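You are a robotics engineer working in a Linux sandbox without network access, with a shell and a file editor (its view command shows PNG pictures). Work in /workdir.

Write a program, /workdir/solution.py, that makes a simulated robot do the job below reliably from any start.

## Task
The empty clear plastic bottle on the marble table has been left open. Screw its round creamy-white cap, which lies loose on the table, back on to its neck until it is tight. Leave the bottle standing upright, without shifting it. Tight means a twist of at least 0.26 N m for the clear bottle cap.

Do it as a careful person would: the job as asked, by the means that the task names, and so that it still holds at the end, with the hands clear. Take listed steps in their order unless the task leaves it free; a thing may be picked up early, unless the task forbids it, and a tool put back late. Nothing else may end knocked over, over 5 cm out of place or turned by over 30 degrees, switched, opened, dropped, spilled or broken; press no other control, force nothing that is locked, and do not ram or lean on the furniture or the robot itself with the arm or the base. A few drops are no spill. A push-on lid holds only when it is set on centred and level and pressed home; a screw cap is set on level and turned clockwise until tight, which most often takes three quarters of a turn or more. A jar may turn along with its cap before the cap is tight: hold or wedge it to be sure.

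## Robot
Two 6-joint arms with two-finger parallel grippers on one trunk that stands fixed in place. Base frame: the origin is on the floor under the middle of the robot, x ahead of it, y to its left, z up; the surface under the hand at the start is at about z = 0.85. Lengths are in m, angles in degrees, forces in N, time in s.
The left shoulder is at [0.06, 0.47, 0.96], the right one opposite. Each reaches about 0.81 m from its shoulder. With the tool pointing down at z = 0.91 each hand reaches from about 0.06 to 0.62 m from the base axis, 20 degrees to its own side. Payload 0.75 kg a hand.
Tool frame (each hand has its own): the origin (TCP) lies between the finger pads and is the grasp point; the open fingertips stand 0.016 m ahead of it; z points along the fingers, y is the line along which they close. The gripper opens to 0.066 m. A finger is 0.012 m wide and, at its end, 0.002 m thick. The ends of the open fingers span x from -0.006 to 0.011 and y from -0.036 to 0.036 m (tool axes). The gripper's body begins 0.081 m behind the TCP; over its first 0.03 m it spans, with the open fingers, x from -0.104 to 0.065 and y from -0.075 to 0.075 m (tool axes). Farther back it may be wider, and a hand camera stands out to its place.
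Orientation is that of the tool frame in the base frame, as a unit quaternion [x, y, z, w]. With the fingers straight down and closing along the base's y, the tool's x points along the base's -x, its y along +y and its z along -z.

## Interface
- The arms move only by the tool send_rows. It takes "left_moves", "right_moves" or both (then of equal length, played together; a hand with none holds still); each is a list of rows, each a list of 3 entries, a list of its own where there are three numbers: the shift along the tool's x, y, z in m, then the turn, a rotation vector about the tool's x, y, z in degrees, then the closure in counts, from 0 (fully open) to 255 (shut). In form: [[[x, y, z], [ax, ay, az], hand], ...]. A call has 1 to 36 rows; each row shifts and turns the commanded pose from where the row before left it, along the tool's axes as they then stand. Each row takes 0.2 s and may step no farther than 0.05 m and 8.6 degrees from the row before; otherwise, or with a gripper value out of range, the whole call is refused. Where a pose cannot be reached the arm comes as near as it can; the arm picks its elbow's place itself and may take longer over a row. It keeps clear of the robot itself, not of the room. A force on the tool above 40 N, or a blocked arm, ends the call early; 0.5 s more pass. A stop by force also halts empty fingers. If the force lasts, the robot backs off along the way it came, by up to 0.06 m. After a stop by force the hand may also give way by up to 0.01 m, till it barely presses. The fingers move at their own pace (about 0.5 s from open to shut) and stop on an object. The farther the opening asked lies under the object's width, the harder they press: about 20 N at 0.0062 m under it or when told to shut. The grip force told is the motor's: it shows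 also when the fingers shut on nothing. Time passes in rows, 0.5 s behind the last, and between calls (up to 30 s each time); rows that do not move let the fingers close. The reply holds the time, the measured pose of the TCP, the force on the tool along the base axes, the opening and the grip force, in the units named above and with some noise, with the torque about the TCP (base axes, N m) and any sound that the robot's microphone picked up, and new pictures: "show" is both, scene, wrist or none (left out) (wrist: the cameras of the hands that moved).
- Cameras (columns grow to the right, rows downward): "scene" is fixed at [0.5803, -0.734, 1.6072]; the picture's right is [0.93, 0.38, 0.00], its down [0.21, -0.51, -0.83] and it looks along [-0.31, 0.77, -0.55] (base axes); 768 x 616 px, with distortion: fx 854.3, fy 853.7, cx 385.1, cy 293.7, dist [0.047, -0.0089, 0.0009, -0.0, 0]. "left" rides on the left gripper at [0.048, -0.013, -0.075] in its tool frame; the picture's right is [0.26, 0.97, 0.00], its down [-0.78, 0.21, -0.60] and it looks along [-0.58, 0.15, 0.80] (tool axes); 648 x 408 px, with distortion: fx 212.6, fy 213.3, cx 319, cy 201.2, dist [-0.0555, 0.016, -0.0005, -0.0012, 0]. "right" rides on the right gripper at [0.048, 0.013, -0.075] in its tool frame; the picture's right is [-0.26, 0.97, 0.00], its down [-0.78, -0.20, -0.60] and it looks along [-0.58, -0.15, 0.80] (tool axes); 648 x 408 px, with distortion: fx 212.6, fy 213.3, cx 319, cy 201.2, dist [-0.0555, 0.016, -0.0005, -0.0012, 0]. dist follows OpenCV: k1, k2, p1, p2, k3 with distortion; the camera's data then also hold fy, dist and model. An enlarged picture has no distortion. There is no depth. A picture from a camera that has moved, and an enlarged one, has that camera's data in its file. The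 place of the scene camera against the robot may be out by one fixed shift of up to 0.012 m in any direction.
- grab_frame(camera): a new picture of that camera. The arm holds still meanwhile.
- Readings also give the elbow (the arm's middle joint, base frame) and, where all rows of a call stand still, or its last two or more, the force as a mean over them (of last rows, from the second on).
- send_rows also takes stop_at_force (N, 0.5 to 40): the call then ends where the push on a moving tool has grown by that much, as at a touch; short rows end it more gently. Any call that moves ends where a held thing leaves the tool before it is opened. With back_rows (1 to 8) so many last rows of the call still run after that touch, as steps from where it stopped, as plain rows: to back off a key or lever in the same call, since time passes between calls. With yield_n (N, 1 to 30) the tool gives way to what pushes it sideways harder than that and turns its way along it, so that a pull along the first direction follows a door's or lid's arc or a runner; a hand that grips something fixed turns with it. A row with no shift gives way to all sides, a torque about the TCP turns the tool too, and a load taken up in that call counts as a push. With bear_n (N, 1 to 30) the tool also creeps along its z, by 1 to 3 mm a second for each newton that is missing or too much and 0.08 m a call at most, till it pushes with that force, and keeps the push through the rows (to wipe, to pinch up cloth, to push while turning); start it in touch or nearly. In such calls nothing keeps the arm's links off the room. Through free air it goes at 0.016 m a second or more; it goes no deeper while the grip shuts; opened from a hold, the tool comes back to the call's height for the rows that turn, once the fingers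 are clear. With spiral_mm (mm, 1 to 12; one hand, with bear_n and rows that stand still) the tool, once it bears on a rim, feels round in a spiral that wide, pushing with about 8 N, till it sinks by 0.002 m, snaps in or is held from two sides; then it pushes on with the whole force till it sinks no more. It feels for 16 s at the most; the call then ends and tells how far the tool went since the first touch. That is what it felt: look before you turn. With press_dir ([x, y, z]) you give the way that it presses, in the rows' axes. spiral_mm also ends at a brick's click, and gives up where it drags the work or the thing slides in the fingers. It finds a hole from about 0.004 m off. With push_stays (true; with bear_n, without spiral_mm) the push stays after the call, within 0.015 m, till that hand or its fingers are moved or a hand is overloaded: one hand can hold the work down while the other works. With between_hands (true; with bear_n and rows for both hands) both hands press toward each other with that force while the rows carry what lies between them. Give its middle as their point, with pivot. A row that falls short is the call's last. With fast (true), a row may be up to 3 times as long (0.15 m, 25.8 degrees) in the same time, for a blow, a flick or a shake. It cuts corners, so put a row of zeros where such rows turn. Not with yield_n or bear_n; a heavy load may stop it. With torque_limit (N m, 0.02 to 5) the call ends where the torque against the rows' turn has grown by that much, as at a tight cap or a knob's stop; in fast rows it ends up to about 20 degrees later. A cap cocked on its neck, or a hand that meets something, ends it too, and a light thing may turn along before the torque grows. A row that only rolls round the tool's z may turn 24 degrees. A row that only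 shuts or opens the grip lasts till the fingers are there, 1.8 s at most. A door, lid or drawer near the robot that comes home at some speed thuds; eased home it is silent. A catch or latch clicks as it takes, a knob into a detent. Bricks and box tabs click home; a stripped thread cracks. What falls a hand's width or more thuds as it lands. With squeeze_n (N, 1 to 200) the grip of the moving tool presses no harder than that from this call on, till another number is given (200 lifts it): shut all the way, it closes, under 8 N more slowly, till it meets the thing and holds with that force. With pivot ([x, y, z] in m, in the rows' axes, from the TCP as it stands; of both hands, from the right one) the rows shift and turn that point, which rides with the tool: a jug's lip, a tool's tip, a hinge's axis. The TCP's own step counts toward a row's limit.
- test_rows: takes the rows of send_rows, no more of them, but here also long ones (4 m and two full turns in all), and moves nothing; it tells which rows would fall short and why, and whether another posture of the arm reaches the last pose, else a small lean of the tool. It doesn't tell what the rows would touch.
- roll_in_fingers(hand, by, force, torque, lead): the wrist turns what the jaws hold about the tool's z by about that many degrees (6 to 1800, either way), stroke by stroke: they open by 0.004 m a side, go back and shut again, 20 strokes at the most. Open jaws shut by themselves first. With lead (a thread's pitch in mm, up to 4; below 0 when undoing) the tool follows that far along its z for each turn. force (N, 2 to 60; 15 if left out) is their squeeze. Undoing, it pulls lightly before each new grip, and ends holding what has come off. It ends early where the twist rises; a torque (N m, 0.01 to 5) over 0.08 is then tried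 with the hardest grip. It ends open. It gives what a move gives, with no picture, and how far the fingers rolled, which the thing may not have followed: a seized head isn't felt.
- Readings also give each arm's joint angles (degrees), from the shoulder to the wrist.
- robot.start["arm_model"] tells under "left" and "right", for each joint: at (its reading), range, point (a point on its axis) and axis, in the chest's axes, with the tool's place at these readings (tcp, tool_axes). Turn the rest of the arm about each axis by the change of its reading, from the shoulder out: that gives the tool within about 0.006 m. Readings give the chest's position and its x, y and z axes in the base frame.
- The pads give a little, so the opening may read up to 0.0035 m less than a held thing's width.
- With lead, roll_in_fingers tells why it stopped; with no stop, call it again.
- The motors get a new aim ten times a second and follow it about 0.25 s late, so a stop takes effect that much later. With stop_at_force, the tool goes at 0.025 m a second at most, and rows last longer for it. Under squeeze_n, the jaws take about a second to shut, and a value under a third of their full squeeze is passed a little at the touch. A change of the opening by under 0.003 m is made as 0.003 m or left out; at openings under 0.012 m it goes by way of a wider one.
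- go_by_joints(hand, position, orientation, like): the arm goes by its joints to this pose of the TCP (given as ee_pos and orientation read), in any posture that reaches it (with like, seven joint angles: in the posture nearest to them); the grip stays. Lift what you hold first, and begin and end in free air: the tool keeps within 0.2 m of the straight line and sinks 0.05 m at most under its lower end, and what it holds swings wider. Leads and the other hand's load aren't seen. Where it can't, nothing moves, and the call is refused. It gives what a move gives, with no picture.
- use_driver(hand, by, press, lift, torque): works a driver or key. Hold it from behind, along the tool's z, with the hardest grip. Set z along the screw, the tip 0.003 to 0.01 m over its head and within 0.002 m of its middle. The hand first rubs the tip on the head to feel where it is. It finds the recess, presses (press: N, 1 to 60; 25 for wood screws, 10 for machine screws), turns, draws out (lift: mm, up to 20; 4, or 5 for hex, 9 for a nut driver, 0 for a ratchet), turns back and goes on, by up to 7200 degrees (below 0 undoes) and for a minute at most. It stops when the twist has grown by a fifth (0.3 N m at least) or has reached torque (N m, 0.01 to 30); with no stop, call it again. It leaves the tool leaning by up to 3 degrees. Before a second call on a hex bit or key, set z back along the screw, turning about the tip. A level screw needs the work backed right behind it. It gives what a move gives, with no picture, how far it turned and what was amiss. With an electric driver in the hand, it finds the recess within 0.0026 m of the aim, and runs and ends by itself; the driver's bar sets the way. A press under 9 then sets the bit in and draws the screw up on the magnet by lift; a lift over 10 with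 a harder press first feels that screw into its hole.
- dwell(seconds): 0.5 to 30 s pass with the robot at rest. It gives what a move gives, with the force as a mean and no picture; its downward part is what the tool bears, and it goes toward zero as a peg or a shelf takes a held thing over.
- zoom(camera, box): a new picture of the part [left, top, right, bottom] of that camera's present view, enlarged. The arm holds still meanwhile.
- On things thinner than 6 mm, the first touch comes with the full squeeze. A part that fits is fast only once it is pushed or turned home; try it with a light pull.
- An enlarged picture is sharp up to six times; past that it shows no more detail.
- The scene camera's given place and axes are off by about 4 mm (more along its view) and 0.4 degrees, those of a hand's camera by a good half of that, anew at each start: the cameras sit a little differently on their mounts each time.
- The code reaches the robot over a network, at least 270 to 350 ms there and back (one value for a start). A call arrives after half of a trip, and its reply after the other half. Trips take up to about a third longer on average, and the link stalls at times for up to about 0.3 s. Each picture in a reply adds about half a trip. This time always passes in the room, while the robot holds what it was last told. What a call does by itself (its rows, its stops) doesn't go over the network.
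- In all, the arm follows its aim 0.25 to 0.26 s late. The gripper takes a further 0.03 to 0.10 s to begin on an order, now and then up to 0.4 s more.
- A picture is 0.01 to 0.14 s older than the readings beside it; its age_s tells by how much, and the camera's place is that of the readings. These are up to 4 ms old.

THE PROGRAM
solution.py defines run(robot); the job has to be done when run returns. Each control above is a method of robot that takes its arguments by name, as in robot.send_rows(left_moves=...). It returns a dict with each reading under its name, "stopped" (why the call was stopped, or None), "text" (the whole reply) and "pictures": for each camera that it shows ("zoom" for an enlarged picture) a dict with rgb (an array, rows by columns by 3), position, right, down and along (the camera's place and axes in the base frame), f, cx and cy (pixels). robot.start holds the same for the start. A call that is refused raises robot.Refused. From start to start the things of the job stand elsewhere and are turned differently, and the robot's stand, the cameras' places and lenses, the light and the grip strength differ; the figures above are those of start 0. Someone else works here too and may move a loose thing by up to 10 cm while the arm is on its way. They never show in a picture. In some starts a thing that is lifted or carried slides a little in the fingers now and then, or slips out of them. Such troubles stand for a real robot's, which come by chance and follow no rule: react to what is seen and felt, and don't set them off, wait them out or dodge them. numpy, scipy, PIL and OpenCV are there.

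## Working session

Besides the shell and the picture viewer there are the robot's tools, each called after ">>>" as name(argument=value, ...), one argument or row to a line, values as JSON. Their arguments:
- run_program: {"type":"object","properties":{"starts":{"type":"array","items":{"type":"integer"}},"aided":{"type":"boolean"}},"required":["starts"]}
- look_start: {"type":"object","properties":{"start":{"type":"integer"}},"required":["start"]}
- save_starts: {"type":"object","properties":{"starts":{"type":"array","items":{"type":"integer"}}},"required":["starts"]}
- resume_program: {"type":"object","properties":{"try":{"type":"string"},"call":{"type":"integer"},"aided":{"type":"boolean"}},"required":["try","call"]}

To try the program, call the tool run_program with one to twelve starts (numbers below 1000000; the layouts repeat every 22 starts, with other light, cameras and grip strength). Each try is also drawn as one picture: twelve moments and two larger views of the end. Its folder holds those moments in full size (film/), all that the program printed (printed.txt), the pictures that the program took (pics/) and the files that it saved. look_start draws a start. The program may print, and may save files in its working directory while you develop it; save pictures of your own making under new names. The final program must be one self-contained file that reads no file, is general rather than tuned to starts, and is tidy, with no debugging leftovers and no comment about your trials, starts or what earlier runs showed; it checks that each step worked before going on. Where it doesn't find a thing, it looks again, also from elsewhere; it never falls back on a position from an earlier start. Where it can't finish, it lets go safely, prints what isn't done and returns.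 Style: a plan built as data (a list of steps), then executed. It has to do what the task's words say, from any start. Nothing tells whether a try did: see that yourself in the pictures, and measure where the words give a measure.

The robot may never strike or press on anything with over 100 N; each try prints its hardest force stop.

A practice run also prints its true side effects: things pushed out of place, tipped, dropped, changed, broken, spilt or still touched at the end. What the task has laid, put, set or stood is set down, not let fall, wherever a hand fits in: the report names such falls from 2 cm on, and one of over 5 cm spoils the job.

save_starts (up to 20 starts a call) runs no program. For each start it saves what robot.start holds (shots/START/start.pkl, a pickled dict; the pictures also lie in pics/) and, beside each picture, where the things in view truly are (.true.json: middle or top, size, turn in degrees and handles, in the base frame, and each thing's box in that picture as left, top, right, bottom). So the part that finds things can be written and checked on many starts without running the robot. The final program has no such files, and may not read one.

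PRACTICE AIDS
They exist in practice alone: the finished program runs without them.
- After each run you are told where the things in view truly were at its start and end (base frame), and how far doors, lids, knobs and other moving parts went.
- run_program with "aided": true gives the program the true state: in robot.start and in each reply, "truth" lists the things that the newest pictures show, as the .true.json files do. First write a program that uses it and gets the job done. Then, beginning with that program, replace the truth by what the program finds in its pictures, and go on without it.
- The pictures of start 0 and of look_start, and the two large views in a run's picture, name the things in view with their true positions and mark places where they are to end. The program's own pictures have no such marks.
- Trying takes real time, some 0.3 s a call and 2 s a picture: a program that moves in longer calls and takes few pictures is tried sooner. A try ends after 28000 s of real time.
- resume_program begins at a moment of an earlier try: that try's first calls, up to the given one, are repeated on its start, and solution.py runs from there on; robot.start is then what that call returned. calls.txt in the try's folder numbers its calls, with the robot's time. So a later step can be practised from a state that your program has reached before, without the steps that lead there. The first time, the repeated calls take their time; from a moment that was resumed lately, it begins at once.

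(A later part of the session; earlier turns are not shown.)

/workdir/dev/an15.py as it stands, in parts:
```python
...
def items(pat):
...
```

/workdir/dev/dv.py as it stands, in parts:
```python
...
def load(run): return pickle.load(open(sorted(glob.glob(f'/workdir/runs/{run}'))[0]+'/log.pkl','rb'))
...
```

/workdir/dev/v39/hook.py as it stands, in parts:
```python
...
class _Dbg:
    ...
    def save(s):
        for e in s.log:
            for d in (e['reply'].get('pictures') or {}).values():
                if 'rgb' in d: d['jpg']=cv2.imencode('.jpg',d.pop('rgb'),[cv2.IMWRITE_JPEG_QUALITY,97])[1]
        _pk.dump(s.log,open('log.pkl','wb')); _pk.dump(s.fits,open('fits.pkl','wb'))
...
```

```bash
cd /workdir; cat > dev/an27.py <<'E'
import pickle,sys,numpy as np
from scipy.spatial.transform import Rotation as R
np.set_printoptions(precision=4,suppress=True,linewidth=230)
L=pickle.load(open(f'/workdir/runs/{sys.argv[1]}/log.pkl','rb')); side=sys.argv[2]; oth='left' if side=='right' else 'right'
for i in range(int(sys.argv[3]),int(sys.argv[4])):
    e=L[i]; s=e['state']
    if e['name']!='send_rows': continue
    kw={k:v for k,v in e['kw'].items() if not k.endswith('moves')}
    rows=e['kw'].get(side+'_moves',[])
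    sh=np.sum([r[0] for r in rows],0)*1000 if rows else 0; tu=np.sum([r[1] for r in rows],0) if rows else 0
    A=R.from_quat(s[side+'_orientation']).as_matrix(); p=np.array(s[side+'_ee_pos'])
    print(i,len(rows),np.round(sh,1),np.round(tu,1),list(kw),'G',(p+A@[0,0,.012]).round(4),'ax',np.degrees(A[:2,2]).round(1),'F',s[side+'_contact_force'],'T',s[side+'_wrist_torque'],'w',s[side+'_width'],'| F',s[oth+'_contact_force'],s[oth+'_wrist_torque'][2])
E
python dev/an27.py 048_start6 left 244 314
```

```text
244 5 [ 4.2 -6.7  1.8] [ 6.8 20.  19.5] [] G [0.4575 0.0945 0.9607] ax [ 1.4 -8.4] F [-18.7, 16.3, -6.4] T [-0.27, -0.18, 0.08] w 0.057 | F [-2.6, -3.1, 9.1] 0.01
247 3 [  1.   -4.7 -12. ] [-0.7 -2.3  0.5] [] G [0.4554 0.0948 0.9538] ax [ 1.5 -8.8] F [22.0, -18.6, 4.5] T [0.29, 0.16, -0.01] w 0.057 | F [-0.4, -1.9, 10.0] -0.01
248 2 [-0.6 -0.6 -7.6] [-0.6 -0.8 -0.4] [] G [0.4548 0.0946 0.961 ] ax [ 2.1 -9.1] F [16.4, -14.0, 1.1] T [0.01, 0.12, -0.04] w 0.057 | F [-0.9, -2.3, 10.0] -0.02
249 1 [-0.4  1.1  4.4] [0.2 0.4 0.1] ['squeeze_n'] G [0.4551 0.0943 0.9615] ax [ 2.5 -9.2] F [17.2, -15.0, 5.5] T [0.32, 0.4, -0.06] w 0.0426 | F [-1.2, -3.5, 9.2] 0.09
250 5 [0 0 0] [ 4.2 -0.1 23.6] ['pivot', 'press_dir', 'bear_n', 'torque_limit'] G [0.4548 0.0936 0.9614] ax [ -0.2 -11.5] F [12.3, -8.9, 17.0] T [0.35, 0.53, -0.04] w 0.0426 | F [0.7, -1.5, 8.9] 0.04
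251 5 [0 0 0] [ 4.7 -0.6 23.5] ['pivot', 'press_dir', 'bear_n', 'torque_limit'] G [0.4547 0.0932 0.9614] ax [ -4.1 -12.2] F [-8.8, 7.8, 13.1] T [0.29, 0.3, 0.03] w 0.0428 | F [-0.3, -0.8, 9.9] -0.08
252 1 [0. 0. 0.] [0. 0. 0.] ['squeeze_n'] G [0.4549 0.0935 0.9614] ax [ -4.1 -12.1] F [-2.8, 3.9, -2.1] T [-0.25, -0.18, 0.03] w 0.0568 | F [1.4, 0.0, 8.9] -0.05
253 2 [ -2.    1.2 -10.2] [ 0.4  0.3 -0.2] [] G [0.4546 0.0937 0.9573] ax [ -5.3 -10.9] F [-19.1, 16.9, -3.7] T [-0.19, -0.09, -0.06] w 0.0568 | F [0.2, 0.3, 9.2] 0.02
254 8 [ -6.6  -2.8 -33.3] [ -8.9   0.6 -47.4] [] G [0.4562 0.0946 0.9667] ax [ 1.4 -8.6] F [12.4, -10.6, -0.3] T [0.16, 0.27, -0.07] w 0.0568 | F [1.2, -0.3, 8.8] -0.03
257 2 [ 0.6 -1.5  6. ] [-0.4 -1.1  0.3] [] G [0.4556 0.093  0.9642] ax [ 2.6 -9.5] F [21.9, -18.2, 4.7] T [0.16, 0.28, -0.06] w 0.0568 | F [0.6, 1.4, 8.7] 0.01
258 2 [ 4.3  0.6 18.2] [ 0.8  1.8 -0.3] [] G [0.4547 0.0938 0.959 ] ax [ 2.4 -9.3] F [9.0, -7.5, 4.8] T [0.27, 0.2, -0.06] w 0.0568 | F [1.1, -0.5, 9.2] -0.04
259 2 [-2.6  0.8 -5.8] [-0.  -0.4  0.2] [] G [0.4542 0.093  0.9637] ax [ 2.2 -9.4] F [-14.1, 11.8, -6.7] T [-0.15, -0.32, 0.08] w 0.0568 | F [0.3, 0.9, 9.4] 0.01
260 2 [3.4 1.1 7. ] [-0.1  0.6 -0.6] [] G [0.4552 0.0936 0.96  ] ax [ 2.5 -9.5] F [7.1, -6.9, 5.7] T [0.28, 0.13, -0.05] w 0.0568 | F [0.9, 0.2, 8.0] -0.03
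261 1 [ -2.8  -0.8 -12.1] [-0.4 -1.2  0.3] ['squeeze_n'] G [0.455  0.094  0.9599] ax [ 2.4 -9.3] F [-2.4, 0.8, -1.4] T [-0.24, -0.42, 0.01] w 0.0421 | F [0.7, -0.1, 9.4] 0.02
262 5 [0 0 0] [ 4.2 -0.1 23.6] ['pivot', 'press_dir', 'bear_n', 'torque_limit'] G [0.4539 0.0939 0.96  ] ax [ -0.8 -11.5] F [8.4, -7.3, 9.4] T [0.33, 0.69, -0.09] w 0.0421 | F [0.2, -0.8, 9.7] 0.06
263 5 [0 0 0] [ 4.7 -0.4 23.5] ['pivot', 'press_dir', 'bear_n', 'torque_limit'] G [0.4544 0.0932 0.9598] ax [ -4.2 -12. ] F [-10.4, 9.3, 9.4] T [-0.05, 0.06, 0.15] w 0.0423 | F [1.3, -0.8, 10.6] 0.0
264 1 [0. 0. 0.] [0. 0. 0.] ['squeeze_n'] G [0.4544 0.0936 0.9598] ax [ -4.1 -11.9] F [-2.3, 2.3, -1.5] T [-0.24, -0.1, 0.04] w 0.0573 | F [0.5, 0.0, 8.6] 0.04
265 2 [ -1.8   0.8 -10.3] [ 0.5  0.3 -0. ] [] G [0.4543 0.0944 0.9576] ax [ -5.6 -10.6] F [-21.3, 16.0, -6.8] T [-0.19, -0.21, 0.09] w 0.0573 | F [1.0, 0.6, 9.1] 0.01
266 7 [ -6.   -2.2 -30.4] [ -9.    0.2 -47.1] [] G [0.4575 0.0946 0.9675] ax [ 1.5 -8.9] F [15.2, -13.4, 1.5] T [0.14, 0.32, -0.06] w 0.0573 | F [0.7, -0.3, 9.4] -0.04
269 2 [ 1.6 -2.5  7.4] [-0.4 -0.8 -0.2] [] G [0.4546 0.0941 0.962 ] ax [ 2.5 -9.7] F [21.0, -17.9, 4.1] T [0.12, 0.28, -0.01] w 0.0573 | F [1.0, -0.6, 8.6] 0.0
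270 2 [ 0.1  1.  13. ] [0.4 1.4 0.4] [] G [0.4553 0.0937 0.9661] ax [ 2.8 -9.6] F [-16.5, 15.2, -6.4] T [-0.29, -0.12, 0.05] w 0.0573 | F [1.7, -0.2, 8.6] 0.02
271 2 [ 3.6 -0.9 10. ] [ 0.6  0.9 -0.1] [] G [0.4541 0.0931 0.9622] ax [ 2.5 -9.6] F [2.5, -2.0, 6.5] T [0.33, 0.2, 0.01] w 0.0573 | F [0.4, 0.5, 9.1] -0.02
272 2 [-1.4  2.1 -2. ] [-0.3 -0.1 -0.4] [] G [0.4543 0.0945 0.9589] ax [ 2.2 -9.3] F [-17.5, 16.0, -6.1] T [-0.16, -0.08, -0.02] w 0.0573 | F [0.9, -0.7, 8.4] -0.02
273 2 [-0.9 -0.7 -4.5] [ 0.  -0.9  0.3] [] G [0.4548 0.0933 0.9605] ax [ 2.2 -9.6] F [-15.5, 13.5, -6.4] T [-0.13, -0.29, 0.0] w 0.0573 | F [0.8, -0.6, 9.0] -0.02
274 1 [ 2.3 -1.2  2.4] [ 0.2  0.6 -0.1] ['squeeze_n'] G [0.4552 0.0936 0.9604] ax [ 2.4 -9.7] F [16.3, -11.3, 12.8] T [0.34, 0.38, -0.05] w 0.0421 | F [0.6, -0.3, 10.1] 0.03
275 5 [0 0 0] [ 4.3  0.  23.6] ['pivot', 'press_dir', 'bear_n', 'torque_limit'] G [0.4539 0.0937 0.9609] ax [ -1.4 -10.9] F [-3.8, 4.1, 7.0] T [0.46, 0.4, 0.04] w 0.0421 | F [0.2, 0.0, 9.1] 0.02
276 5 [0 0 0] [ 4.4 -0.1 23.6] ['pivot', 'press_dir', 'bear_n', 'torque_limit'] G [0.4538 0.093  0.9604] ax [ -4.7 -11.2] F [10.5, -6.5, 24.6] T [0.65, 0.46, 0.04] w 0.0421 | F [-0.6, -2.1, 10.2] -0.04
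277 1 [0. 0. 0.] [0. 0. 0.] ['squeeze_n'] G [0.4555 0.0926 0.9575] ax [ -4.8 -11.4] F [0.1, 1.4, 16.5] T [0.28, 0.55, -0.08] w 0.0568 | F [0.9, -0.1, 9.1] 0.0
278 2 [ -3.1   0.  -18.2] [-0.1 -0.1 -0.2] [] G [0.4537 0.0941 0.9575] ax [ -5.9 -10.4] F [-16.3, 13.4, -3.5] T [-0.14, -0.26, 0.09] w 0.057 | F [-1.0, -1.1, 8.4] -0.03
279 7 [ -5.3  -1.9 -29.5] [ -9.2  -0.1 -47.2] [] G [0.4556 0.0949 0.9673] ax [ 0.8 -9.1] F [17.5, -14.6, 1.9] T [-0.17, 0.02, -0.03] w 0.0573 | F [-0.6, -1.4, 8.5] -0.05
282 2 [ 0.6 -1.4  7.5] [-1.  -0.9  0.7] [] G [0.4547 0.0933 0.9607] ax [ 2.3 -9.3] F [22.0, -18.1, 3.5] T [0.13, 0.29, 0.02] w 0.0573 | F [-1.4, -0.7, 9.2] -0.04
283 2 [1.6 0.7 5.5] [ 0.2  1.  -0.2] [] G [0.4545 0.0938 0.9579] ax [ 2.2 -9.2] F [18.3, -15.3, 4.7] T [0.15, 0.31, -0.04] w 0.0573 | F [-0.3, -0.2, 9.3] 0.02
284 2 [-0.3 -0.8 -9.1] [ 0.  -0.8  0.2] [] G [0.4531 0.0949 0.9615] ax [ 2.2 -9.2] F [13.3, -13.5, -1.2] T [-0.03, -0.13, 0.02] w 0.0573 | F [-0.3, -1.4, 9.1] 0.01
285 2 [-1.2  1.7 15.5] [ 0.4  0.7 -0. ] [] G [0.4538 0.0934 0.9621] ax [ 2.5 -9.5] F [-7.5, 5.8, -2.4] T [0.33, 0.18, -0.02] w 0.0573 | F [0.3, 0.4, 9.1] -0.01
286 2 [1.8 0.3 2.3] [ 0.2  0.6 -0.6] [] G [0.4536 0.0933 0.9623] ax [ 2.3 -9.6] F [-10.5, 8.5, -2.3] T [-0.02, -0.03, -0.04] w 0.0573 | F [-0.7, -1.6, 9.7] 0.0
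287 2 [2.  1.4 4.3] [-0.2  0.6  0.4] [] G [0.4537 0.0938 0.962 ] ax [ 2.3 -9.5] F [-2.7, 1.2, 3.8] T [0.07, 0.22, 0.0] w 0.0573 | F [-0.3, 0.2, 9.1] -0.05
288 2 [0.3 0.6 2.4] [-0.   0.2  0.2] [] G [0.4549 0.0943 0.959 ] ax [ 2.2 -9.3] F [-11.2, 8.9, -2.0] T [-0.05, 0.01, 0.05] w 0.0573 | F [0.6, -0.1, 9.1] -0.04
289 1 [ -3.   -0.1 -10.6] [-0.3 -1.2  0. ] ['squeeze_n'] G [0.4553 0.0945 0.9594] ax [ 2.2 -9.2] F [2.0, -3.6, 1.1] T [0.43, 0.16, 0.06] w 0.0426 | F [0.8, -1.1, 9.6] 0.06
290 5 [0 0 0] [ 4.1 -0.  23.6] ['pivot', 'press_dir', 'bear_n', 'torque_limit'] G [0.4547 0.094  0.9595] ax [ -0.9 -10.8] F [-7.5, 7.2, 6.2] T [0.47, 0.79, 0.05] w 0.0426 | F [-0.1, -1.4, 8.7] 0.02
291 5 [0 0 0] [ 4.4 -0.3 23.6] ['pivot', 'press_dir', 'bear_n', 'torque_limit'] G [0.4556 0.0925 0.9587] ax [ -4.  -11.8] F [-2.7, 2.1, 20.0] T [0.54, 0.43, 0.04] w 0.0428 | F [0.2, -0.8, 8.3] 0.0
292 1 [0. 0. 0.] [0. 0. 0.] ['squeeze_n'] G [0.4558 0.0929 0.9587] ax [ -3.9 -11.7] F [-3.8, 3.1, -1.6] T [-0.1, -0.2, 0.02] w 0.0568 | F [1.6, 1.4, 9.4] 0.0
293 2 [ -1.4   0.8 -10.3] [ 0.4  0.3 -0.2] [] G [0.4554 0.0924 0.9581] ax [ -5.1 -10.8] F [-19.8, 14.6, -0.2] T [-0.25, 0.06, 0.06] w 0.057 | F [-2.2, -5.4, 10.3] -0.05
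294 8 [ -3.6  -3.6 -29.2] [ -8.3   0.2 -47.6] [] G [0.4574 0.0969 0.9594] ax [ 1.1 -8.6] F [19.9, -17.1, 3.4] T [0.13, 0.28, -0.1] w 0.0568 | F [2.8, 0.5, 9.6] -0.02
297 2 [-2.2 -3.3  0.5] [-0.5 -1.2  0.7] [] G [0.456  0.0931 0.9603] ax [ 2.1 -9.4] F [21.6, -18.4, 3.9] T [0.16, 0.33, -0.03] w 0.0568 | F [1.6, 0.3, 8.7] -0.04
298 2 [ 0.9 -0.2  5.6] [0.1 0.9 0.1] [] G [0.4552 0.0922 0.9602] ax [ 2.5 -9.2] F [4.8, -4.2, -1.7] T [-0.26, -0.17, 0.05] w 0.0568 | F [1.5, -0.5, 8.9] 0.01
299 2 [ 0.4  1.1 -3.5] [ 0.2 -0.1 -0.5] [] G [0.4544 0.0927 0.9605] ax [ 2.2 -9.2] F [3.6, -3.7, -3.4] T [-0.12, -0.29, 0.04] w 0.0568 | F [1.4, -0.7, 9.6] -0.03
300 2 [-0.4  2.1 -0.4] [-0.4 -0.2 -0.2] [] G [0.4556 0.094  0.9608] ax [ 2.2 -9. ] F [-2.5, 1.3, -5.6] T [-0.24, -0.16, -0.04] w 0.0568 | F [0.9, 0.1, 9.4] -0.04
301 2 [ 0.7 -2.  -0.7] [ 0.2 -0.5  0.3] [] G [0.4548 0.0931 0.9574] ax [ 1.9 -9.5] F [20.8, -18.8, 3.4] T [0.28, 0.17, -0.06] w 0.0568 | F [1.3, 0.5, 8.6] 0.0
302 2 [-2.2  1.9 -5.9] [-0.7 -0.4  0.3] [] G [0.4568 0.0944 0.9625] ax [ 2.7 -9.5] F [16.0, -14.2, 1.3] T [0.23, 0.19, 0.01] w 0.0568 | F [0.1, -0.9, 8.8] -0.03
303 3 [ 3.5 -2.8 20.7] [ 1.2  2.2 -0.4] [] G [0.4548 0.0937 0.9632] ax [ 2.4 -9.3] F [-6.7, 7.0, -1.9] T [-0.01, -0.2, 0.0] w 0.0568 | F [1.1, -0.1, 9.3] 0.02
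304 2 [2.3 0.2 8.2] [0.3 0.5 0.2] [] G [0.4537 0.0936 0.9564] ax [ 2.1 -9.4] F [7.3, -7.1, 7.3] T [0.27, 0.23, 0.03] w 0.0566 | F [1.0, 0.9, 9.3] -0.06
305 2 [-3.1  2.5 -6.7] [-0.5 -0.4 -0.2] [] G [0.4544 0.0932 0.9609] ax [ 2.  -9.2] F [-18.8, 15.7, -6.1] T [-0.27, -0.19, 0.02] w 0.0568 | F [1.2, 1.0, 8.2] 0.03
306 1 [-0.2 -1.4 -5.5] [-0.  -0.6  0.2] ['squeeze_n'] G [0.4559 0.0936 0.9609] ax [ 2.2 -9.4] F [11.1, -9.4, 7.5] T [0.38, 0.21, -0.02] w 0.0428 | F [0.7, -0.6, 9.1] 0.06
307 5 [0 0 0] [ 4.2  0.  23.6] ['pivot', 'press_dir', 'bear_n', 'torque_limit'] G [0.4553 0.0937 0.961 ] ax [  0.3 -10.4] F [11.7, -9.0, 8.7] T [0.15, 0.26, -0.4] w 0.0428 | F [0.0, -1.3, 10.9] 0.36
308 5 [0 0 0] [ 4.3  0.  23.6] ['pivot', 'press_dir', 'bear_n', 'torque_limit'] G [0.4542 0.0946 0.9618] ax [ -2.1 -10.8] F [12.6, -8.6, 6.9] T [0.07, 0.43, -0.27] w 0.0428 | F [-0.3, -1.4, 10.3] 0.19
309 5 [0 0 0] [ 3.9 -0.2 21.1] ['pivot', 'press_dir', 'bear_n', 'torque_limit'] G [0.4552 0.0958 0.9616] ax [ -2.9 -10.8] F [17.2, -11.9, 10.3] T [0.18, 0.21, -0.17] w 0.0423 | F [1.2, 0.0, 9.4] 0.1
310 5 [0 0 0] [ 3.3 -0.1 17.8] ['pivot', 'press_dir', 'bear_n', 'torque_limit'] G [0.4551 0.0977 0.9617] ax [ -3.8 -10.5] F [17.6, -11.7, 11.5] T [0.29, 0.44, -0.24] w 0.0421 | F [0.5, 0.5, 9.4] 0.15
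311 3 [0 0 0] [ 0.7 -0.   3.9] ['pivot', 'press_dir', 'bear_n'] G [0.4547 0.098  0.962 ] ax [ -3.8 -10.4] F [-9.0, 6.6, 0.0] T [-0.08, -0.04, 0.28] w 0.0421 | F [0.9, 0.7, 8.6] -0.2
312 3 [0 0 0] [ 0.7 -0.1  3.9] ['pivot', 'press_dir', 'bear_n'] G [0.4557 0.0976 0.9615] ax [ -4.4 -10.7] F [12.0, -8.6, 14.6] T [0.34, 0.64, 0.44] w 0.0421 | F [0.2, 0.4, 9.6] -0.41
313 1 [0. 0. 0.] [0. 0. 0.] ['squeeze_n'] G [0.455  0.0966 0.9586] ax [ -4.5 -10.7] F [-15.9, 12.6, -4.0] T [-0.25, -0.2, 0.04] w 0.057 | F [0.2, -0.9, 10.0] -0.06
```

```bash
cd /workdir; sed -n 1,125p src/p2.py; sed -n 300,312p runs/048_start6/calls.txt | cut -c1-150
cat > solution.py <<'E'
def run(robot):
    robot.grab_frame(camera='right')
    robot.zoom(camera='right', box=[220,60,440,200])
    robot.grab_frame(camera='left')
    robot.zoom(camera='left', box=[220,100,440,240])
    robot.grab_frame(camera='scene')
E
```

```text
# ---------------------------------------------------------------- shapes
# A shape is a table of edge points: position, tangent, and a sign that tells which side of the
# edge is the brighter one (0: either).  A round thing's own x axis points at the camera.

def ring(height, radius, count, first=0, last=360, sign=0):
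    """Edge points on a level circle, given in mm."""
    angle = np.radians(first + (np.arange(count) + 0.5) / count * (last - first))
    c, s, one = np.cos(angle), np.sin(angle), np.ones(count)
    return np.c_[radius * c / 1000, radius * s / 1000, height * one / 1000, -s, c, 0 * one, sign * one]


def outline(corners, eye, count, sign=0, cut=None):
    """Edge points on the outline of a convex body, without the edges between `cut` corners."""
    rays = corners - eye
    along = unit(rays.mean(0))
    across = unit(np.cross(along, np.eye(3)[np.argmin(np.abs(along))]))
    flat = np.c_[rays @ across, rays @ np.cross(along, across)] / (rays @ along)[:, None]
    a = cv2.convexHull((flat * 1000).astype(np.float32), returnPoints=False)[:, 0]
    b = np.roll(a, -1)
    if cut is not None:
        keep = ~(cut[a] & cut[b])
        a, b = a[keep], b[keep]
    arc = np.r_[0, np.cumsum(np.linalg.norm(flat[b] - flat[a], axis=1))]
    at = (np.arange(count) + 0.5) / count * arc[-1]
    k = np.searchsorted(arc, at) - 1
    step = corners[b[k]] - corners[a[k]]
    share = (at - arc[k]) / (arc[k + 1] - arc[k])
    return np.c_[corners[a[k]] + step * share[:, None], unit(step), np.full(count, sign)]


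BOTTLE_PROFILE = [(0, 33), (1.5, 36.3), (5, 37), (58, 37), (62.5, 36), (66, 34), (89, 19)]
BOTTLE_BODY = np.vstack([ring(h, r, 120)[:, :3] for h, r in BOTTLE_PROFILE])
CAP_BODY = np.vstack([ring(h, r, 120)[:, :3] for h, r in [(0, 21.8), (1, 21.5), (15, 21.4), (16, 20.4)]])
BOTTLE_SKIN = np.vstack([ring(h, np.interp(h, [60, 88], [37, 22]), 24)[:, :3] for h in range(0, 113, 8)])
PALM = np.vstack([box_points(*box) for box in [
    ((-22, -75, -104), (22, 75, -78)),    # rail
    ((-32, -33, -230), (32, 33, -78)),    # motor and wrist
    ((32, -22, -95), (66, 22, -70)),      # camera
    ((-108, -24, -135), (-32, 24, -81)),  # mount on the other side
]])


def finger_points(opening, side, depths):
    """Points on a finger's cross-sections so many mm behind its tip, in the tool frame."""
    return np.array([[x, side * (opening * 500 + 0.1 * taper + thick), 16 - depth]
                     for depth, taper in zip(depths, np.minimum(depths, 55))
                     for x in (-1 - 0.27 * taper, 4, 9 + 0.22 * taper) for thick in (0, 1.3 + 0.36 * taper)]) / 1000


def hand_body(opening):
    return np.vstack([PALM] + [finger_points(opening, side, range(0, 95, 9)) for side in (1, -1)])


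OPEN_HAND, SHUT_HAND = hand_body(OPEN), hand_body(SHUT)


def bottle_edges(eye):
    """Outline, collar, the ring in the base, and the far rim of the mouth."""
    return np.vstack([outline(BOTTLE_BODY, eye, 64), ring(91, 21, 28, -85, 85), ring(95.7, 21, 36),
                      ring(96, 18.5, 20, -80, 80), ring(3, 24.25, 40), ring(112.3, 18.55, 14, 105, 255)])


def neck_edges(eye):
    """What a cap over the mouth leaves in view of the bottle: above all, the near side of its collar."""
    return np.vstack([outline(BOTTLE_BODY, eye, 40), ring(91, 21, 36, -90, 90), ring(95.5, 21, 20, -80, 80),
                      ring(96, 18.5, 24, -80, 80), ring(3, 24.25, 32)])


def cap_edges(eye):
    """The bright top or the bright rim round the hollow and, as far as the side shows, its ribs and far end."""
    above = eye[2] - CAP_MIDDLE
    if above > 0:
        parts, far_end = [ring(15.6, 21.2, 48, sign=1)], (0, 21.8)
    else:
        parts, far_end = [ring(0, 21.6, 20, sign=-0.4), ring(0, 20.1, 28, sign=0.4)], (15, 21.4)
    count = int(16 * min(1.0, 2 * (eye[0] - 0.022) / max(abs(above), 1e-3)))
    if count > 4:
        ribs = ring(7, 21.8, count, -50, 50)
        ribs[:, 3:6] = UP
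        parts += [ribs, ring(*far_end, count, -65, 65)]
    return np.vstack(parts)


def cap_shading_fits(picture, fit):
    """Whether the end that the camera faces is dark within its rim just when it should be the hollow one."""
    hollow = (picture.eye - fit.at(CAP_MIDDLE)) @ fit.axis < 0
    rim, within = (picture.brightness(fit.points(ring(0 if hollow else 16, r, 40)[:, :3])) for r in (20.8, 17.5))
    return (rim - within > 0.2) == hollow


def near_cap_edges(eye):
    """Outline and the edges of the end that shows, for close views in which the hand shades the cap."""
    parts = [outline(CAP_BODY, eye, 96)]
    if eye[2] < CAP_MIDDLE:
        parts += [ring(0, 21.6, 24, -60, 60, sign=-0.6), ring(0, 20.2, 64, sign=0.6)]
    elif eye[0] > 0.03:
        parts.append(ring(15.5, 21.0, 24, -60, 60))
    return np.vstack(parts)


def finger_edges(eye, opening):
    """Outline of the two dark wedges that are a hand's fingertips, in the tool frame."""
    fingers = [finger_points(opening, side, (0, 35)) for side in (1, -1)]
    return np.vstack([outline(corners, eye, 60, sign=0.4, cut=corners[:, 2] < 0) for corners in fingers])


@dataclass(frozen=True)
class Thing:
    name: str
    edges: Callable
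    key: float           # height of its clearest edges
    middle: float        # height of its middle
    size: float          # radius of a ball that holds it
    sure: float          # edge score from which a fit counts
    lies: tuple = (UP,)  # the ways its axis may point when it rests on the table
    shading_fits: Callable = lambda picture, fit: True


BOTTLE = Thing('bottle', bottle_edges, key=0.09, middle=0.058, size=0.055, sure=0.36)
NEAR_BOTTLE = Thing('bottle', bottle_edges, key=0.09, middle=0.058, size=0.055, sure=0.22)
NECK = Thing('bottle', neck_edges, key=0.09, middle=0.07, size=0.045, sure=0.13)
CAP = Thing('cap', cap_edges, key=CAP_HEIGHT, middle=CAP_MIDDLE, size=0.026, sure=0.56,
            lies=(UP, -UP), shading_fits=cap_shading_fits)
NEAR_CAP = Thing('cap', near_cap_edges, key=CAP_HEIGHT, middle=CAP_MIDDLE, size=0.026, sure=0.38)

300 410.9 s send_rows
301 412.2 s send_rows
302 413.7 s send_rows
303 415.0 s send_rows
304 416.2 s send_rows
305 417.8 s send_rows
306 419.2 s send_rows
307 421.1 s send_rows
308 422.4 s send_rows
309 424.0 s send_rows
310 425.4 s send_rows
311 426.9 s send_rows
312 427.9 s send_rows
```

>>> resume_program(
  try="048_start6",
  call=307,
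  aided=true,
)

```text
start 6: the program ran to its end; ended at 424 s after 5 calls; force stops 0; side effects: clear bottle is still touched; clear bottle/cap is still touched; picture: runs/049_start6/film.png
truly, at the start (base frame, m): clear bottle middle [0.372, 0.06, 0.906], turned -43.0 degrees; clear bottle cap middle [0.52, 0.01, 0.858], turned -90.0 degrees; scale tare button middle [0.594, 0.065, 0.869], slid to -0.0 (shut 0.0, open 0.002); clean paper cup middle [0.6, 0.3, 0.892], turned -80.0 degrees; clean paper cup middle [0.59, 0.395, 0.892], turned -125.0 degrees; scale middle [0.68, 0.12, 0.859], turned -90.0 degrees; steel plate middle [0.633, -0.203, 0.864], turned -90.0 degrees; steel plate middle [0.633, -0.202, 0.86], turned -90.0 degrees
truly, at the end (base frame, m): clear bottle middle [0.455, 0.092, 0.906], turned -43.0 degrees; clear bottle cap middle [0.454, 0.092, 0.958], turned 75.0 degrees; scale tare button middle [0.594, 0.065, 0.869], slid to -0.0 (shut 0.0, open 0.002); scale middle [0.68, 0.12, 0.859], turned -90.0 degrees; clean paper cup middle [0.6, 0.3, 0.892], turned -80.0 degrees; clean paper cup middle [0.59, 0.395, 0.892], turned -125.0 degrees; steel plate middle [0.633, -0.203, 0.864], turned -90.0 degrees; steel plate middle [0.633, -0.202, 0.86], turned -90.0 degrees; stick tray middle [0.77, 0.32, 0.856], turned -90.0 degrees; clean stirring stick middle [0.779, 0.321, 0.855], turned -89.0 degrees; clean stirring stick middle [0.797, 0.317, 0.855], turned -88.0 degrees; clean paper cup middle [0.6, 0.49, 0.892], turned -40.0 degrees; clean stirring stick middle [0.815, 0.321, 0.855], turned -91.0 degrees
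truly, parts that move: scale tare button slides from 0 (shut) to 2 (open) mm: -0 at the start, -0 to -0 on the way, -0 at the end
```

```bash
cd /workdir; ls runs/049_start6/pics | tail; python - <<'E'
from PIL import Image
import glob
fs=sorted(glob.glob('/workdir/runs/049_start6/pics/*.png'))[-5:]
print(fs)
ims=[Image.open(f).convert('RGB') for f in fs[:4]]
W=700
ims=[i.resize((W,int(i.height*W/i.width))) for i in ims]
o=Image.new('RGB',(2*W,ims[0].height*2+10))
for k,i in enumerate(ims): o.paste(i,((k%2)*W,(k//2)*(ims[0].height+5)))
o.save('/workdir/view/b.png')
E
```

```text
349_right.json
349_right.png
350_zoom.json
350_zoom.png
351_left.json
351_left.png
352_zoom.json
352_zoom.png
353_scene.json
353_scene.png
['/workdir/runs/049_start6/pics/349_right.png', '/workdir/runs/049_start6/pics/350_zoom.png', '/workdir/runs/049_start6/pics/351_left.png', '/workdir/runs/049_start6/pics/352_zoom.png', '/workdir/runs/049_start6/pics/353_scene.png']
```

View /workdir/view/b.png

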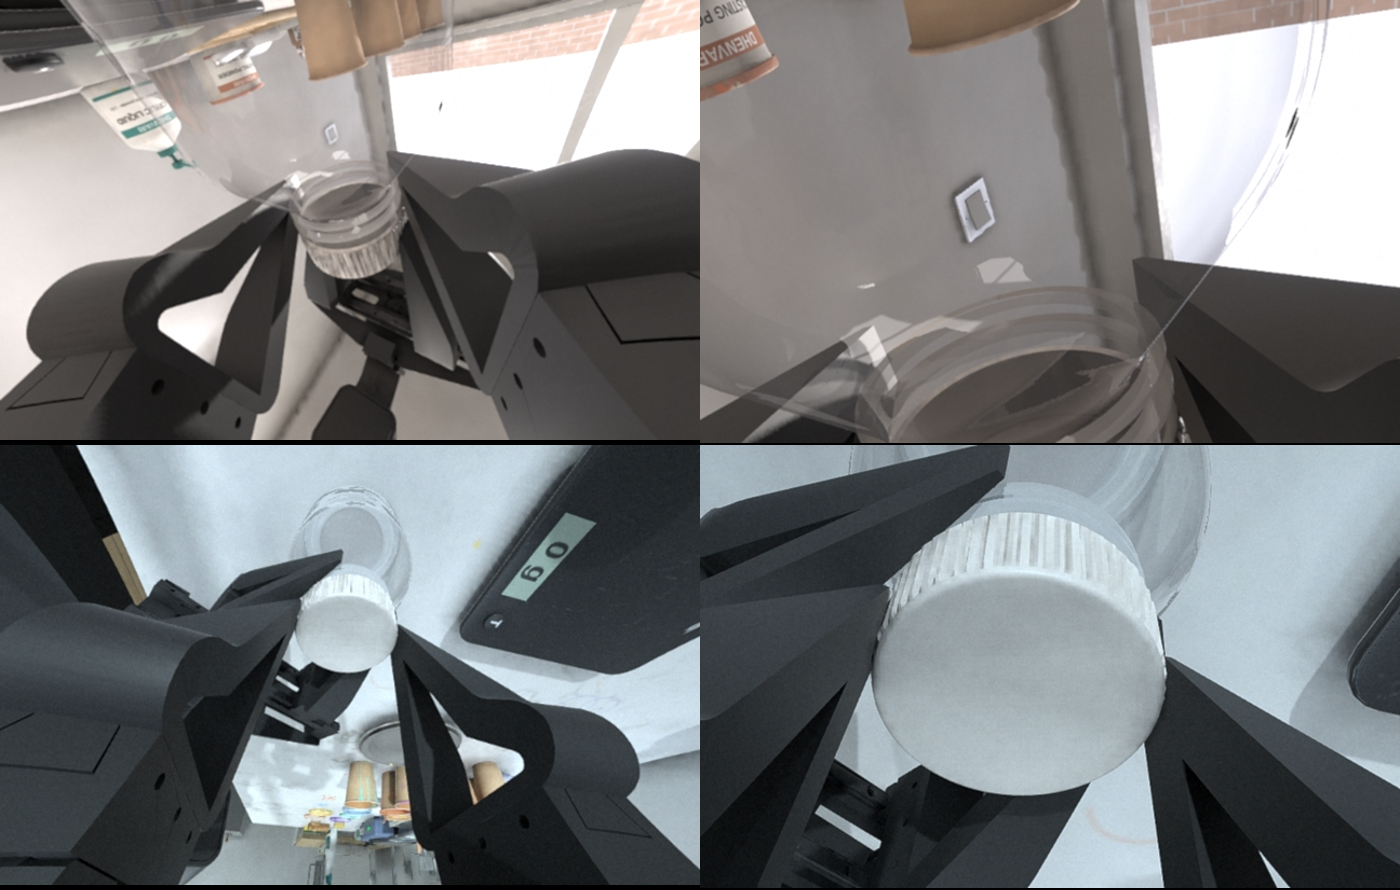

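```bash
cd /workdir; python - <<'E'
import json,numpy as np
d=json.load(open('/workdir/runs/049_start6/pics/353_scene.json')); print({k:v for k,v in d.items()})
A=np.array([d['right'],d['down'],d['along']]); q=A@(np.array([.454,.092,.958])-d['position']); print(q[:2]/q[2]*d['f']+[d['cx'],d['cy']])
E
cat > solution.py <<'E'
import numpy as np
def run(robot):
    robot.zoom(camera='right', box=[260,180,400,280])
    d=robot.grab_frame(camera='scene')['pictures']['scene']
    A=np.array([d['right'],d['down'],d['along']]); q=A@(np.array([.454,.092,.958])-d['position']); u,v=q[:2]/q[2]*d['f']+[d['cx'],d['cy']]
    robot.zoom(camera='scene', box=[int(u-64),int(v-60),int(u+64),int(v+42)])
    robot.zoom(camera='scene', box=[int(u-190),int(v-200),int(u+190),int(v+100)])
E
```

```text
{'position': [0.5892, 0.0919, 1.6813], 'right': [-0.261, 0.9653, 0.0], 'down': [0.8801, 0.238, -0.4109], 'along': [-0.3966, -0.1072, -0.9117], 'f': 797.0, 'cx': 385.1, 'cy': 293.7, 'fy': 796.4, 'dist': [0.047, -0.0089, 0.0009, -0.0, 0], 'model': 'radial', 'age_s': 0.036}
[424.6500188  492.92507147]
```

>>> resume_program(
  try="048_start6",
  call=307,
  aided=true,
)

```text
start 6: the program ran to its end; ended at 423 s after 4 calls; force stops 0; side effects: clear bottle is still touched; clear bottle/cap is still touched; picture: runs/050_start6/film.png
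truly, at the start (base frame, m): clear bottle middle [0.372, 0.06, 0.906], turned -43.0 degrees; clear bottle cap middle [0.52, 0.01, 0.858], turned -90.0 degrees; scale tare button middle [0.594, 0.065, 0.869], slid to -0.0 (shut 0.0, open 0.002); clean paper cup middle [0.6, 0.3, 0.892], turned -80.0 degrees; clean paper cup middle [0.59, 0.395, 0.892], turned -125.0 degrees; scale middle [0.68, 0.12, 0.859], turned -90.0 degrees; steel plate middle [0.633, -0.203, 0.864], turned -90.0 degrees; steel plate middle [0.633, -0.202, 0.86], turned -90.0 degrees
truly, at the end (base frame, m): clear bottle middle [0.455, 0.092, 0.906], turned -43.0 degrees; clear bottle cap middle [0.454, 0.092, 0.958], turned 75.0 degrees; scale tare button middle [0.594, 0.065, 0.869], slid to -0.0 (shut 0.0, open 0.002); scale middle [0.68, 0.12, 0.859], turned -90.0 degrees; clean paper cup middle [0.6, 0.3, 0.892], turned -80.0 degrees; clean paper cup middle [0.59, 0.395, 0.892], turned -125.0 degrees; steel plate middle [0.633, -0.203, 0.864], turned -90.0 degrees; steel plate middle [0.633, -0.202, 0.86], turned -90.0 degrees; stick tray middle [0.77, 0.32, 0.856], turned -90.0 degrees; clean stirring stick middle [0.779, 0.321, 0.855], turned -89.0 degrees; clean stirring stick middle [0.797, 0.317, 0.855], turned -88.0 degrees; clean paper cup middle [0.6, 0.49, 0.892], turned -40.0 degrees; clean stirring stick middle [0.815, 0.321, 0.855], turned -91.0 degrees
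truly, parts that move: scale tare button slides from 0 (shut) to 2 (open) mm: -0 at the start, -0 to -0 on the way, -0 at the end
```

```bash
cd /workdir; python - <<'E'
from PIL import Image
import glob
fs=[f for f in sorted(glob.glob('/workdir/runs/050_start6/pics/*.png'))[-4:] if 'zoom' in f]
print(fs)
ims=[Image.open(f).convert('RGB') for f in fs]
H=480
ims=[i.resize((int(i.width*H/i.height),H)) for i in ims]
o=Image.new('RGB',(sum(i.width for i in ims),H)); x=0
for i in ims: o.paste(i,(x,0)); x+=i.width
o.save('/workdir/view/b.png')
E
```

```text
['/workdir/runs/050_start6/pics/350_zoom.png', '/workdir/runs/050_start6/pics/352_zoom.png', '/workdir/runs/050_start6/pics/353_zoom.png']
```

View /workdir/view/b.png

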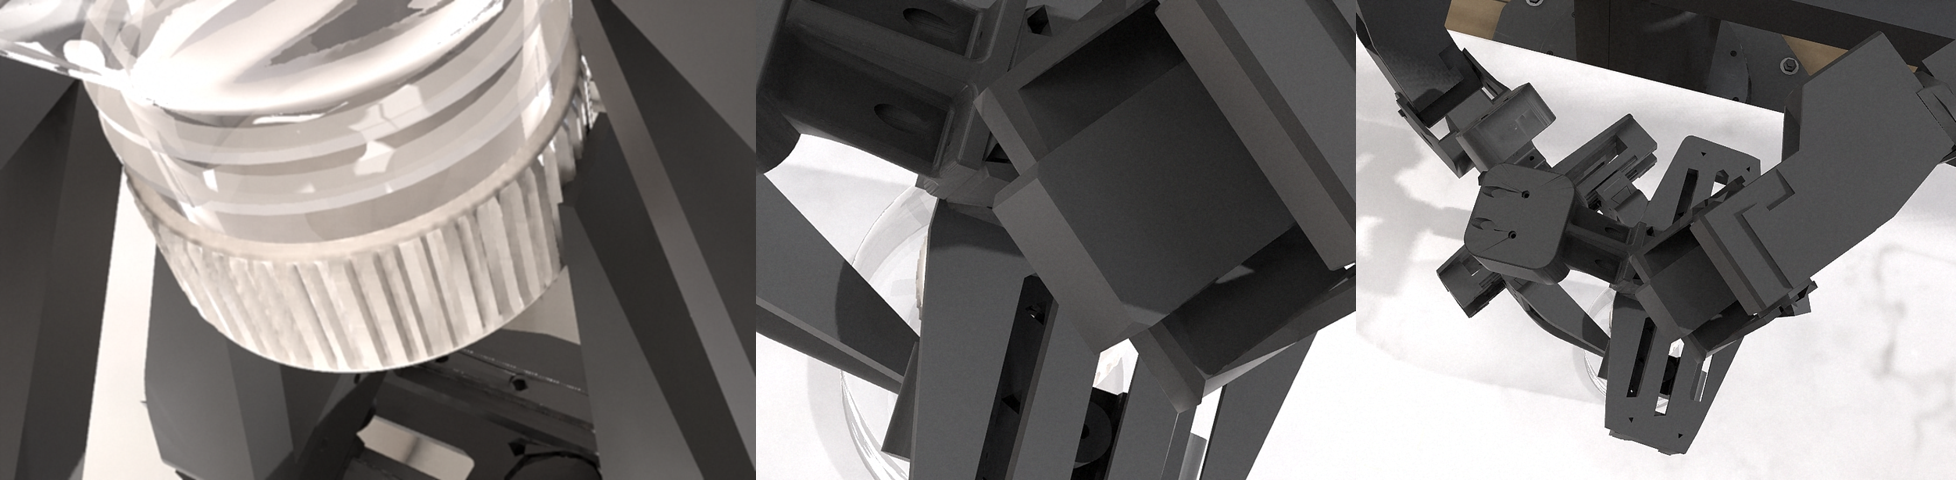

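```bash
cd /workdir; cat > solution.py <<'E'
import numpy as np
from scipy.spatial.transform import Rotation as R
def run(robot):
    r=robot.start
    def show(t,r):
        c=[o for o in r.get('truth',[]) if o['name']=='clear bottle cap']
        print(t,r['left_wrist_torque'],r['right_wrist_torque'][2],r['left_contact_force'],r['right_contact_force'],r['left_width'],r['left_ee_pos'],[(o['yaw'],o['centre'],o['tilt']) for o in c],r['stopped'])
    def tw(a,r,**k):
        d=R.from_quat(r['left_orientation']).as_matrix().T@[0,0,-1]
        r=robot.send_rows(left_moves=[[[0,0,0],(d*a).tolist(),255]]+[[[0,0,0],[0,0,0],255]]*2,pivot=[0,0,.012],press_dir=d.tolist(),bear_n=4,**k); show(a,r); return r
    show('start',r)
    for k in range(8): r=tw(4,r)
E
```

```text
(no output)
```

>>> resume_program(
  try="048_start6",
  call=305,
  aided=true,
)

```text
start 6: the program ran to its end; ended at 429 s after 8 calls; force stops 0; side effects: clear bottle is still touched; clear bottle/cap is still touched; picture: runs/051_start6/film.png
truly, at the start (base frame, m): clear bottle middle [0.372, 0.06, 0.906], turned -43.0 degrees; clear bottle cap middle [0.52, 0.01, 0.858], turned -90.0 degrees; scale tare button middle [0.594, 0.065, 0.869], slid to -0.0 (shut 0.0, open 0.002); clean paper cup middle [0.6, 0.3, 0.892], turned -80.0 degrees; clean paper cup middle [0.59, 0.395, 0.892], turned -125.0 degrees; scale middle [0.68, 0.12, 0.859], turned -90.0 degrees; steel plate middle [0.633, -0.203, 0.864], turned -90.0 degrees; steel plate middle [0.633, -0.202, 0.86], turned -90.0 degrees
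truly, at the end (base frame, m): clear bottle middle [0.456, 0.091, 0.906], turned -43.0 degrees; clear bottle cap middle [0.456, 0.09, 0.958], turned 71.0 degrees; scale tare button middle [0.594, 0.065, 0.869], slid to -0.0 (shut 0.0, open 0.002); scale middle [0.68, 0.12, 0.859], turned -90.0 degrees; clean paper cup middle [0.6, 0.3, 0.892], turned -80.0 degrees; clean paper cup middle [0.59, 0.395, 0.892], turned -125.0 degrees; steel plate middle [0.633, -0.203, 0.864], turned -90.0 degrees; steel plate middle [0.633, -0.202, 0.86], turned -90.0 degrees; clean stirring stick middle [0.725, 0.32, 0.855], turned -88.0 degrees; clean stirring stick middle [0.743, 0.317, 0.855], turned -90.0 degrees; clean stirring stick middle [0.761, 0.322, 0.855], turned -92.0 degrees; stick tray middle [0.77, 0.32, 0.856], turned -90.0 degrees; clean stirring stick middle [0.779, 0.321, 0.855], turned -89.0 degrees; clean stirring stick middle [0.797, 0.317, 0.855], turned -88.0 degrees; clean paper cup middle [0.6, 0.49, 0.892], turned -40.0 degrees; clean stirring stick middle [0.815, 0.321, 0.855], turned -91.0 degrees
truly, parts that move: scale tare button slides from 0 (shut) to 2 (open) mm: -0 at the start, -0 to -0 on the way, -0 at the end
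start [0.35, 0.19, 0.0] 0.05 [10.0, -9.3, 7.4] [0.9, 0.0, 9.5] 0.0428 [0.4551, 0.0954, 0.9728] [(101.0, [0.455, 0.091, 0.958], 0)] None
4 [-0.17, -0.25, 0.16] -0.17 [-7.5, 7.4, 0.0] [0.5, -0.8, 9.8] 0.0428 [0.455, 0.0954, 0.9729] [(98.0, [0.455, 0.091, 0.958], 0)] None
4 [0.29, 0.4, 0.13] -0.11 [8.7, -8.2, 13.4] [0.3, -0.2, 8.6] 0.0428 [0.4553, 0.0952, 0.9728] [(94.0, [0.455, 0.091, 0.958], 0)] None
4 [0.16, 0.31, 0.42] -0.29 [-6.4, 6.2, 4.2] [0.2, -1.2, 8.2] 0.0428 [0.4551, 0.0958, 0.973] [(91.0, [0.455, 0.092, 0.958], 0)] None
4 [0.39, 0.49, 0.03] -0.01 [5.3, -3.3, 17.1] [1.1, -0.9, 9.0] 0.0428 [0.456, 0.0956, 0.9725] [(86.0, [0.456, 0.091, 0.958], 0)] None
4 [-0.13, -0.36, 0.13] -0.01 [-14.7, 13.9, 1.8] [0.7, -0.4, 9.7] 0.0428 [0.4559, 0.0955, 0.9726] [(82.0, [0.456, 0.091, 0.958], 0)] None
4 [0.44, 0.33, 0.05] 0.07 [3.1, -1.1, 18.4] [0.4, -0.9, 9.1] 0.0428 [0.4564, 0.0953, 0.9726] [(78.0, [0.456, 0.091, 0.958], 0)] None
4 [-0.18, -0.55, 0.23] -0.24 [-16.4, 12.9, 3.1] [1.5, 2.5, 9.3] 0.0428 [0.4565, 0.0951, 0.9726] [(74.0, [0.456, 0.091, 0.958], 0)] None
4 [0.43, 0.26, 0.27] -0.28 [1.0, -0.5, 19.3] [0.5, 0.0, 9.0] 0.043 [0.4568, 0.095, 0.9725] [(71.0, [0.456, 0.091, 0.958], 0)] None
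```

```bash
cd /workdir; cat runs/051_start6/printed.txt
```

```text
start [0.35, 0.19, 0.0] 0.05 [10.0, -9.3, 7.4] [0.9, 0.0, 9.5] 0.0428 [0.4551, 0.0954, 0.9728] [(101.0, [0.455, 0.091, 0.958], 0)] None
4 [-0.17, -0.25, 0.16] -0.17 [-7.5, 7.4, 0.0] [0.5, -0.8, 9.8] 0.0428 [0.455, 0.0954, 0.9729] [(98.0, [0.455, 0.091, 0.958], 0)] None
4 [0.29, 0.4, 0.13] -0.11 [8.7, -8.2, 13.4] [0.3, -0.2, 8.6] 0.0428 [0.4553, 0.0952, 0.9728] [(94.0, [0.455, 0.091, 0.958], 0)] None
4 [0.16, 0.31, 0.42] -0.29 [-6.4, 6.2, 4.2] [0.2, -1.2, 8.2] 0.0428 [0.4551, 0.0958, 0.973] [(91.0, [0.455, 0.092, 0.958], 0)] None
4 [0.39, 0.49, 0.03] -0.01 [5.3, -3.3, 17.1] [1.1, -0.9, 9.0] 0.0428 [0.456, 0.0956, 0.9725] [(86.0, [0.456, 0.091, 0.958], 0)] None
4 [-0.13, -0.36, 0.13] -0.01 [-14.7, 13.9, 1.8] [0.7, -0.4, 9.7] 0.0428 [0.4559, 0.0955, 0.9726] [(82.0, [0.456, 0.091, 0.958], 0)] None
4 [0.44, 0.33, 0.05] 0.07 [3.1, -1.1, 18.4] [0.4, -0.9, 9.1] 0.0428 [0.4564, 0.0953, 0.9726] [(78.0, [0.456, 0.091, 0.958], 0)] None
4 [-0.18, -0.55, 0.23] -0.24 [-16.4, 12.9, 3.1] [1.5, 2.5, 9.3] 0.0428 [0.4565, 0.0951, 0.9726] [(74.0, [0.456, 0.091, 0.958], 0)] None
4 [0.43, 0.26, 0.27] -0.28 [1.0, -0.5, 19.3] [0.5, 0.0, 9.0] 0.043 [0.4568, 0.095, 0.9725] [(71.0, [0.456, 0.091, 0.958], 0)] None
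```

```bash
cd /workdir; ls -d runs/0[34]* | tr '\n' ' '; echo; for d in $(ls -d runs/039* runs/038* | head -8); do echo $d; grep 'T turned' $d/log.txt | tail -9 | awk '{printf "%s:%s/%s ", $4,$6,$10} END {print ""}'; grep settle $d/log.txt | sed 's/  */ /g' | awk 'NR%14==1' | sed 's/.*settle \(.\).*\] \[/\1[/' | tr '\n' ' '; echo; done
```

```text
runs/030_start0 runs/031_start0 runs/032_start15 runs/032_start18 runs/032_start20 runs/032_start8 runs/033_start15 runs/033_start4 runs/034_start12 runs/034_start2 runs/035_start2 runs/036_start12 runs/036_start2 runs/036_start5 runs/037_start12 runs/038_start12 runs/039_start12 runs/040_start12 runs/041_start110 runs/041_start111 runs/041_start112 runs/041_start113 runs/041_start114 runs/041_start115 runs/042_start111 runs/043_start111 runs/044_start111 runs/045_start111 runs/046_start18 runs/047_start16 runs/047_start20 runs/047_start21 runs/047_start3 runs/047_start5 runs/047_start6 runs/048_start16 runs/048_start21 runs/048_start3 runs/048_start5 runs/048_start6 runs/049_start6 
runs/038_start12


runs/039_start12

l[ 0.4 1.3 -0.6 -0.6 -0.6 0.4] 
```

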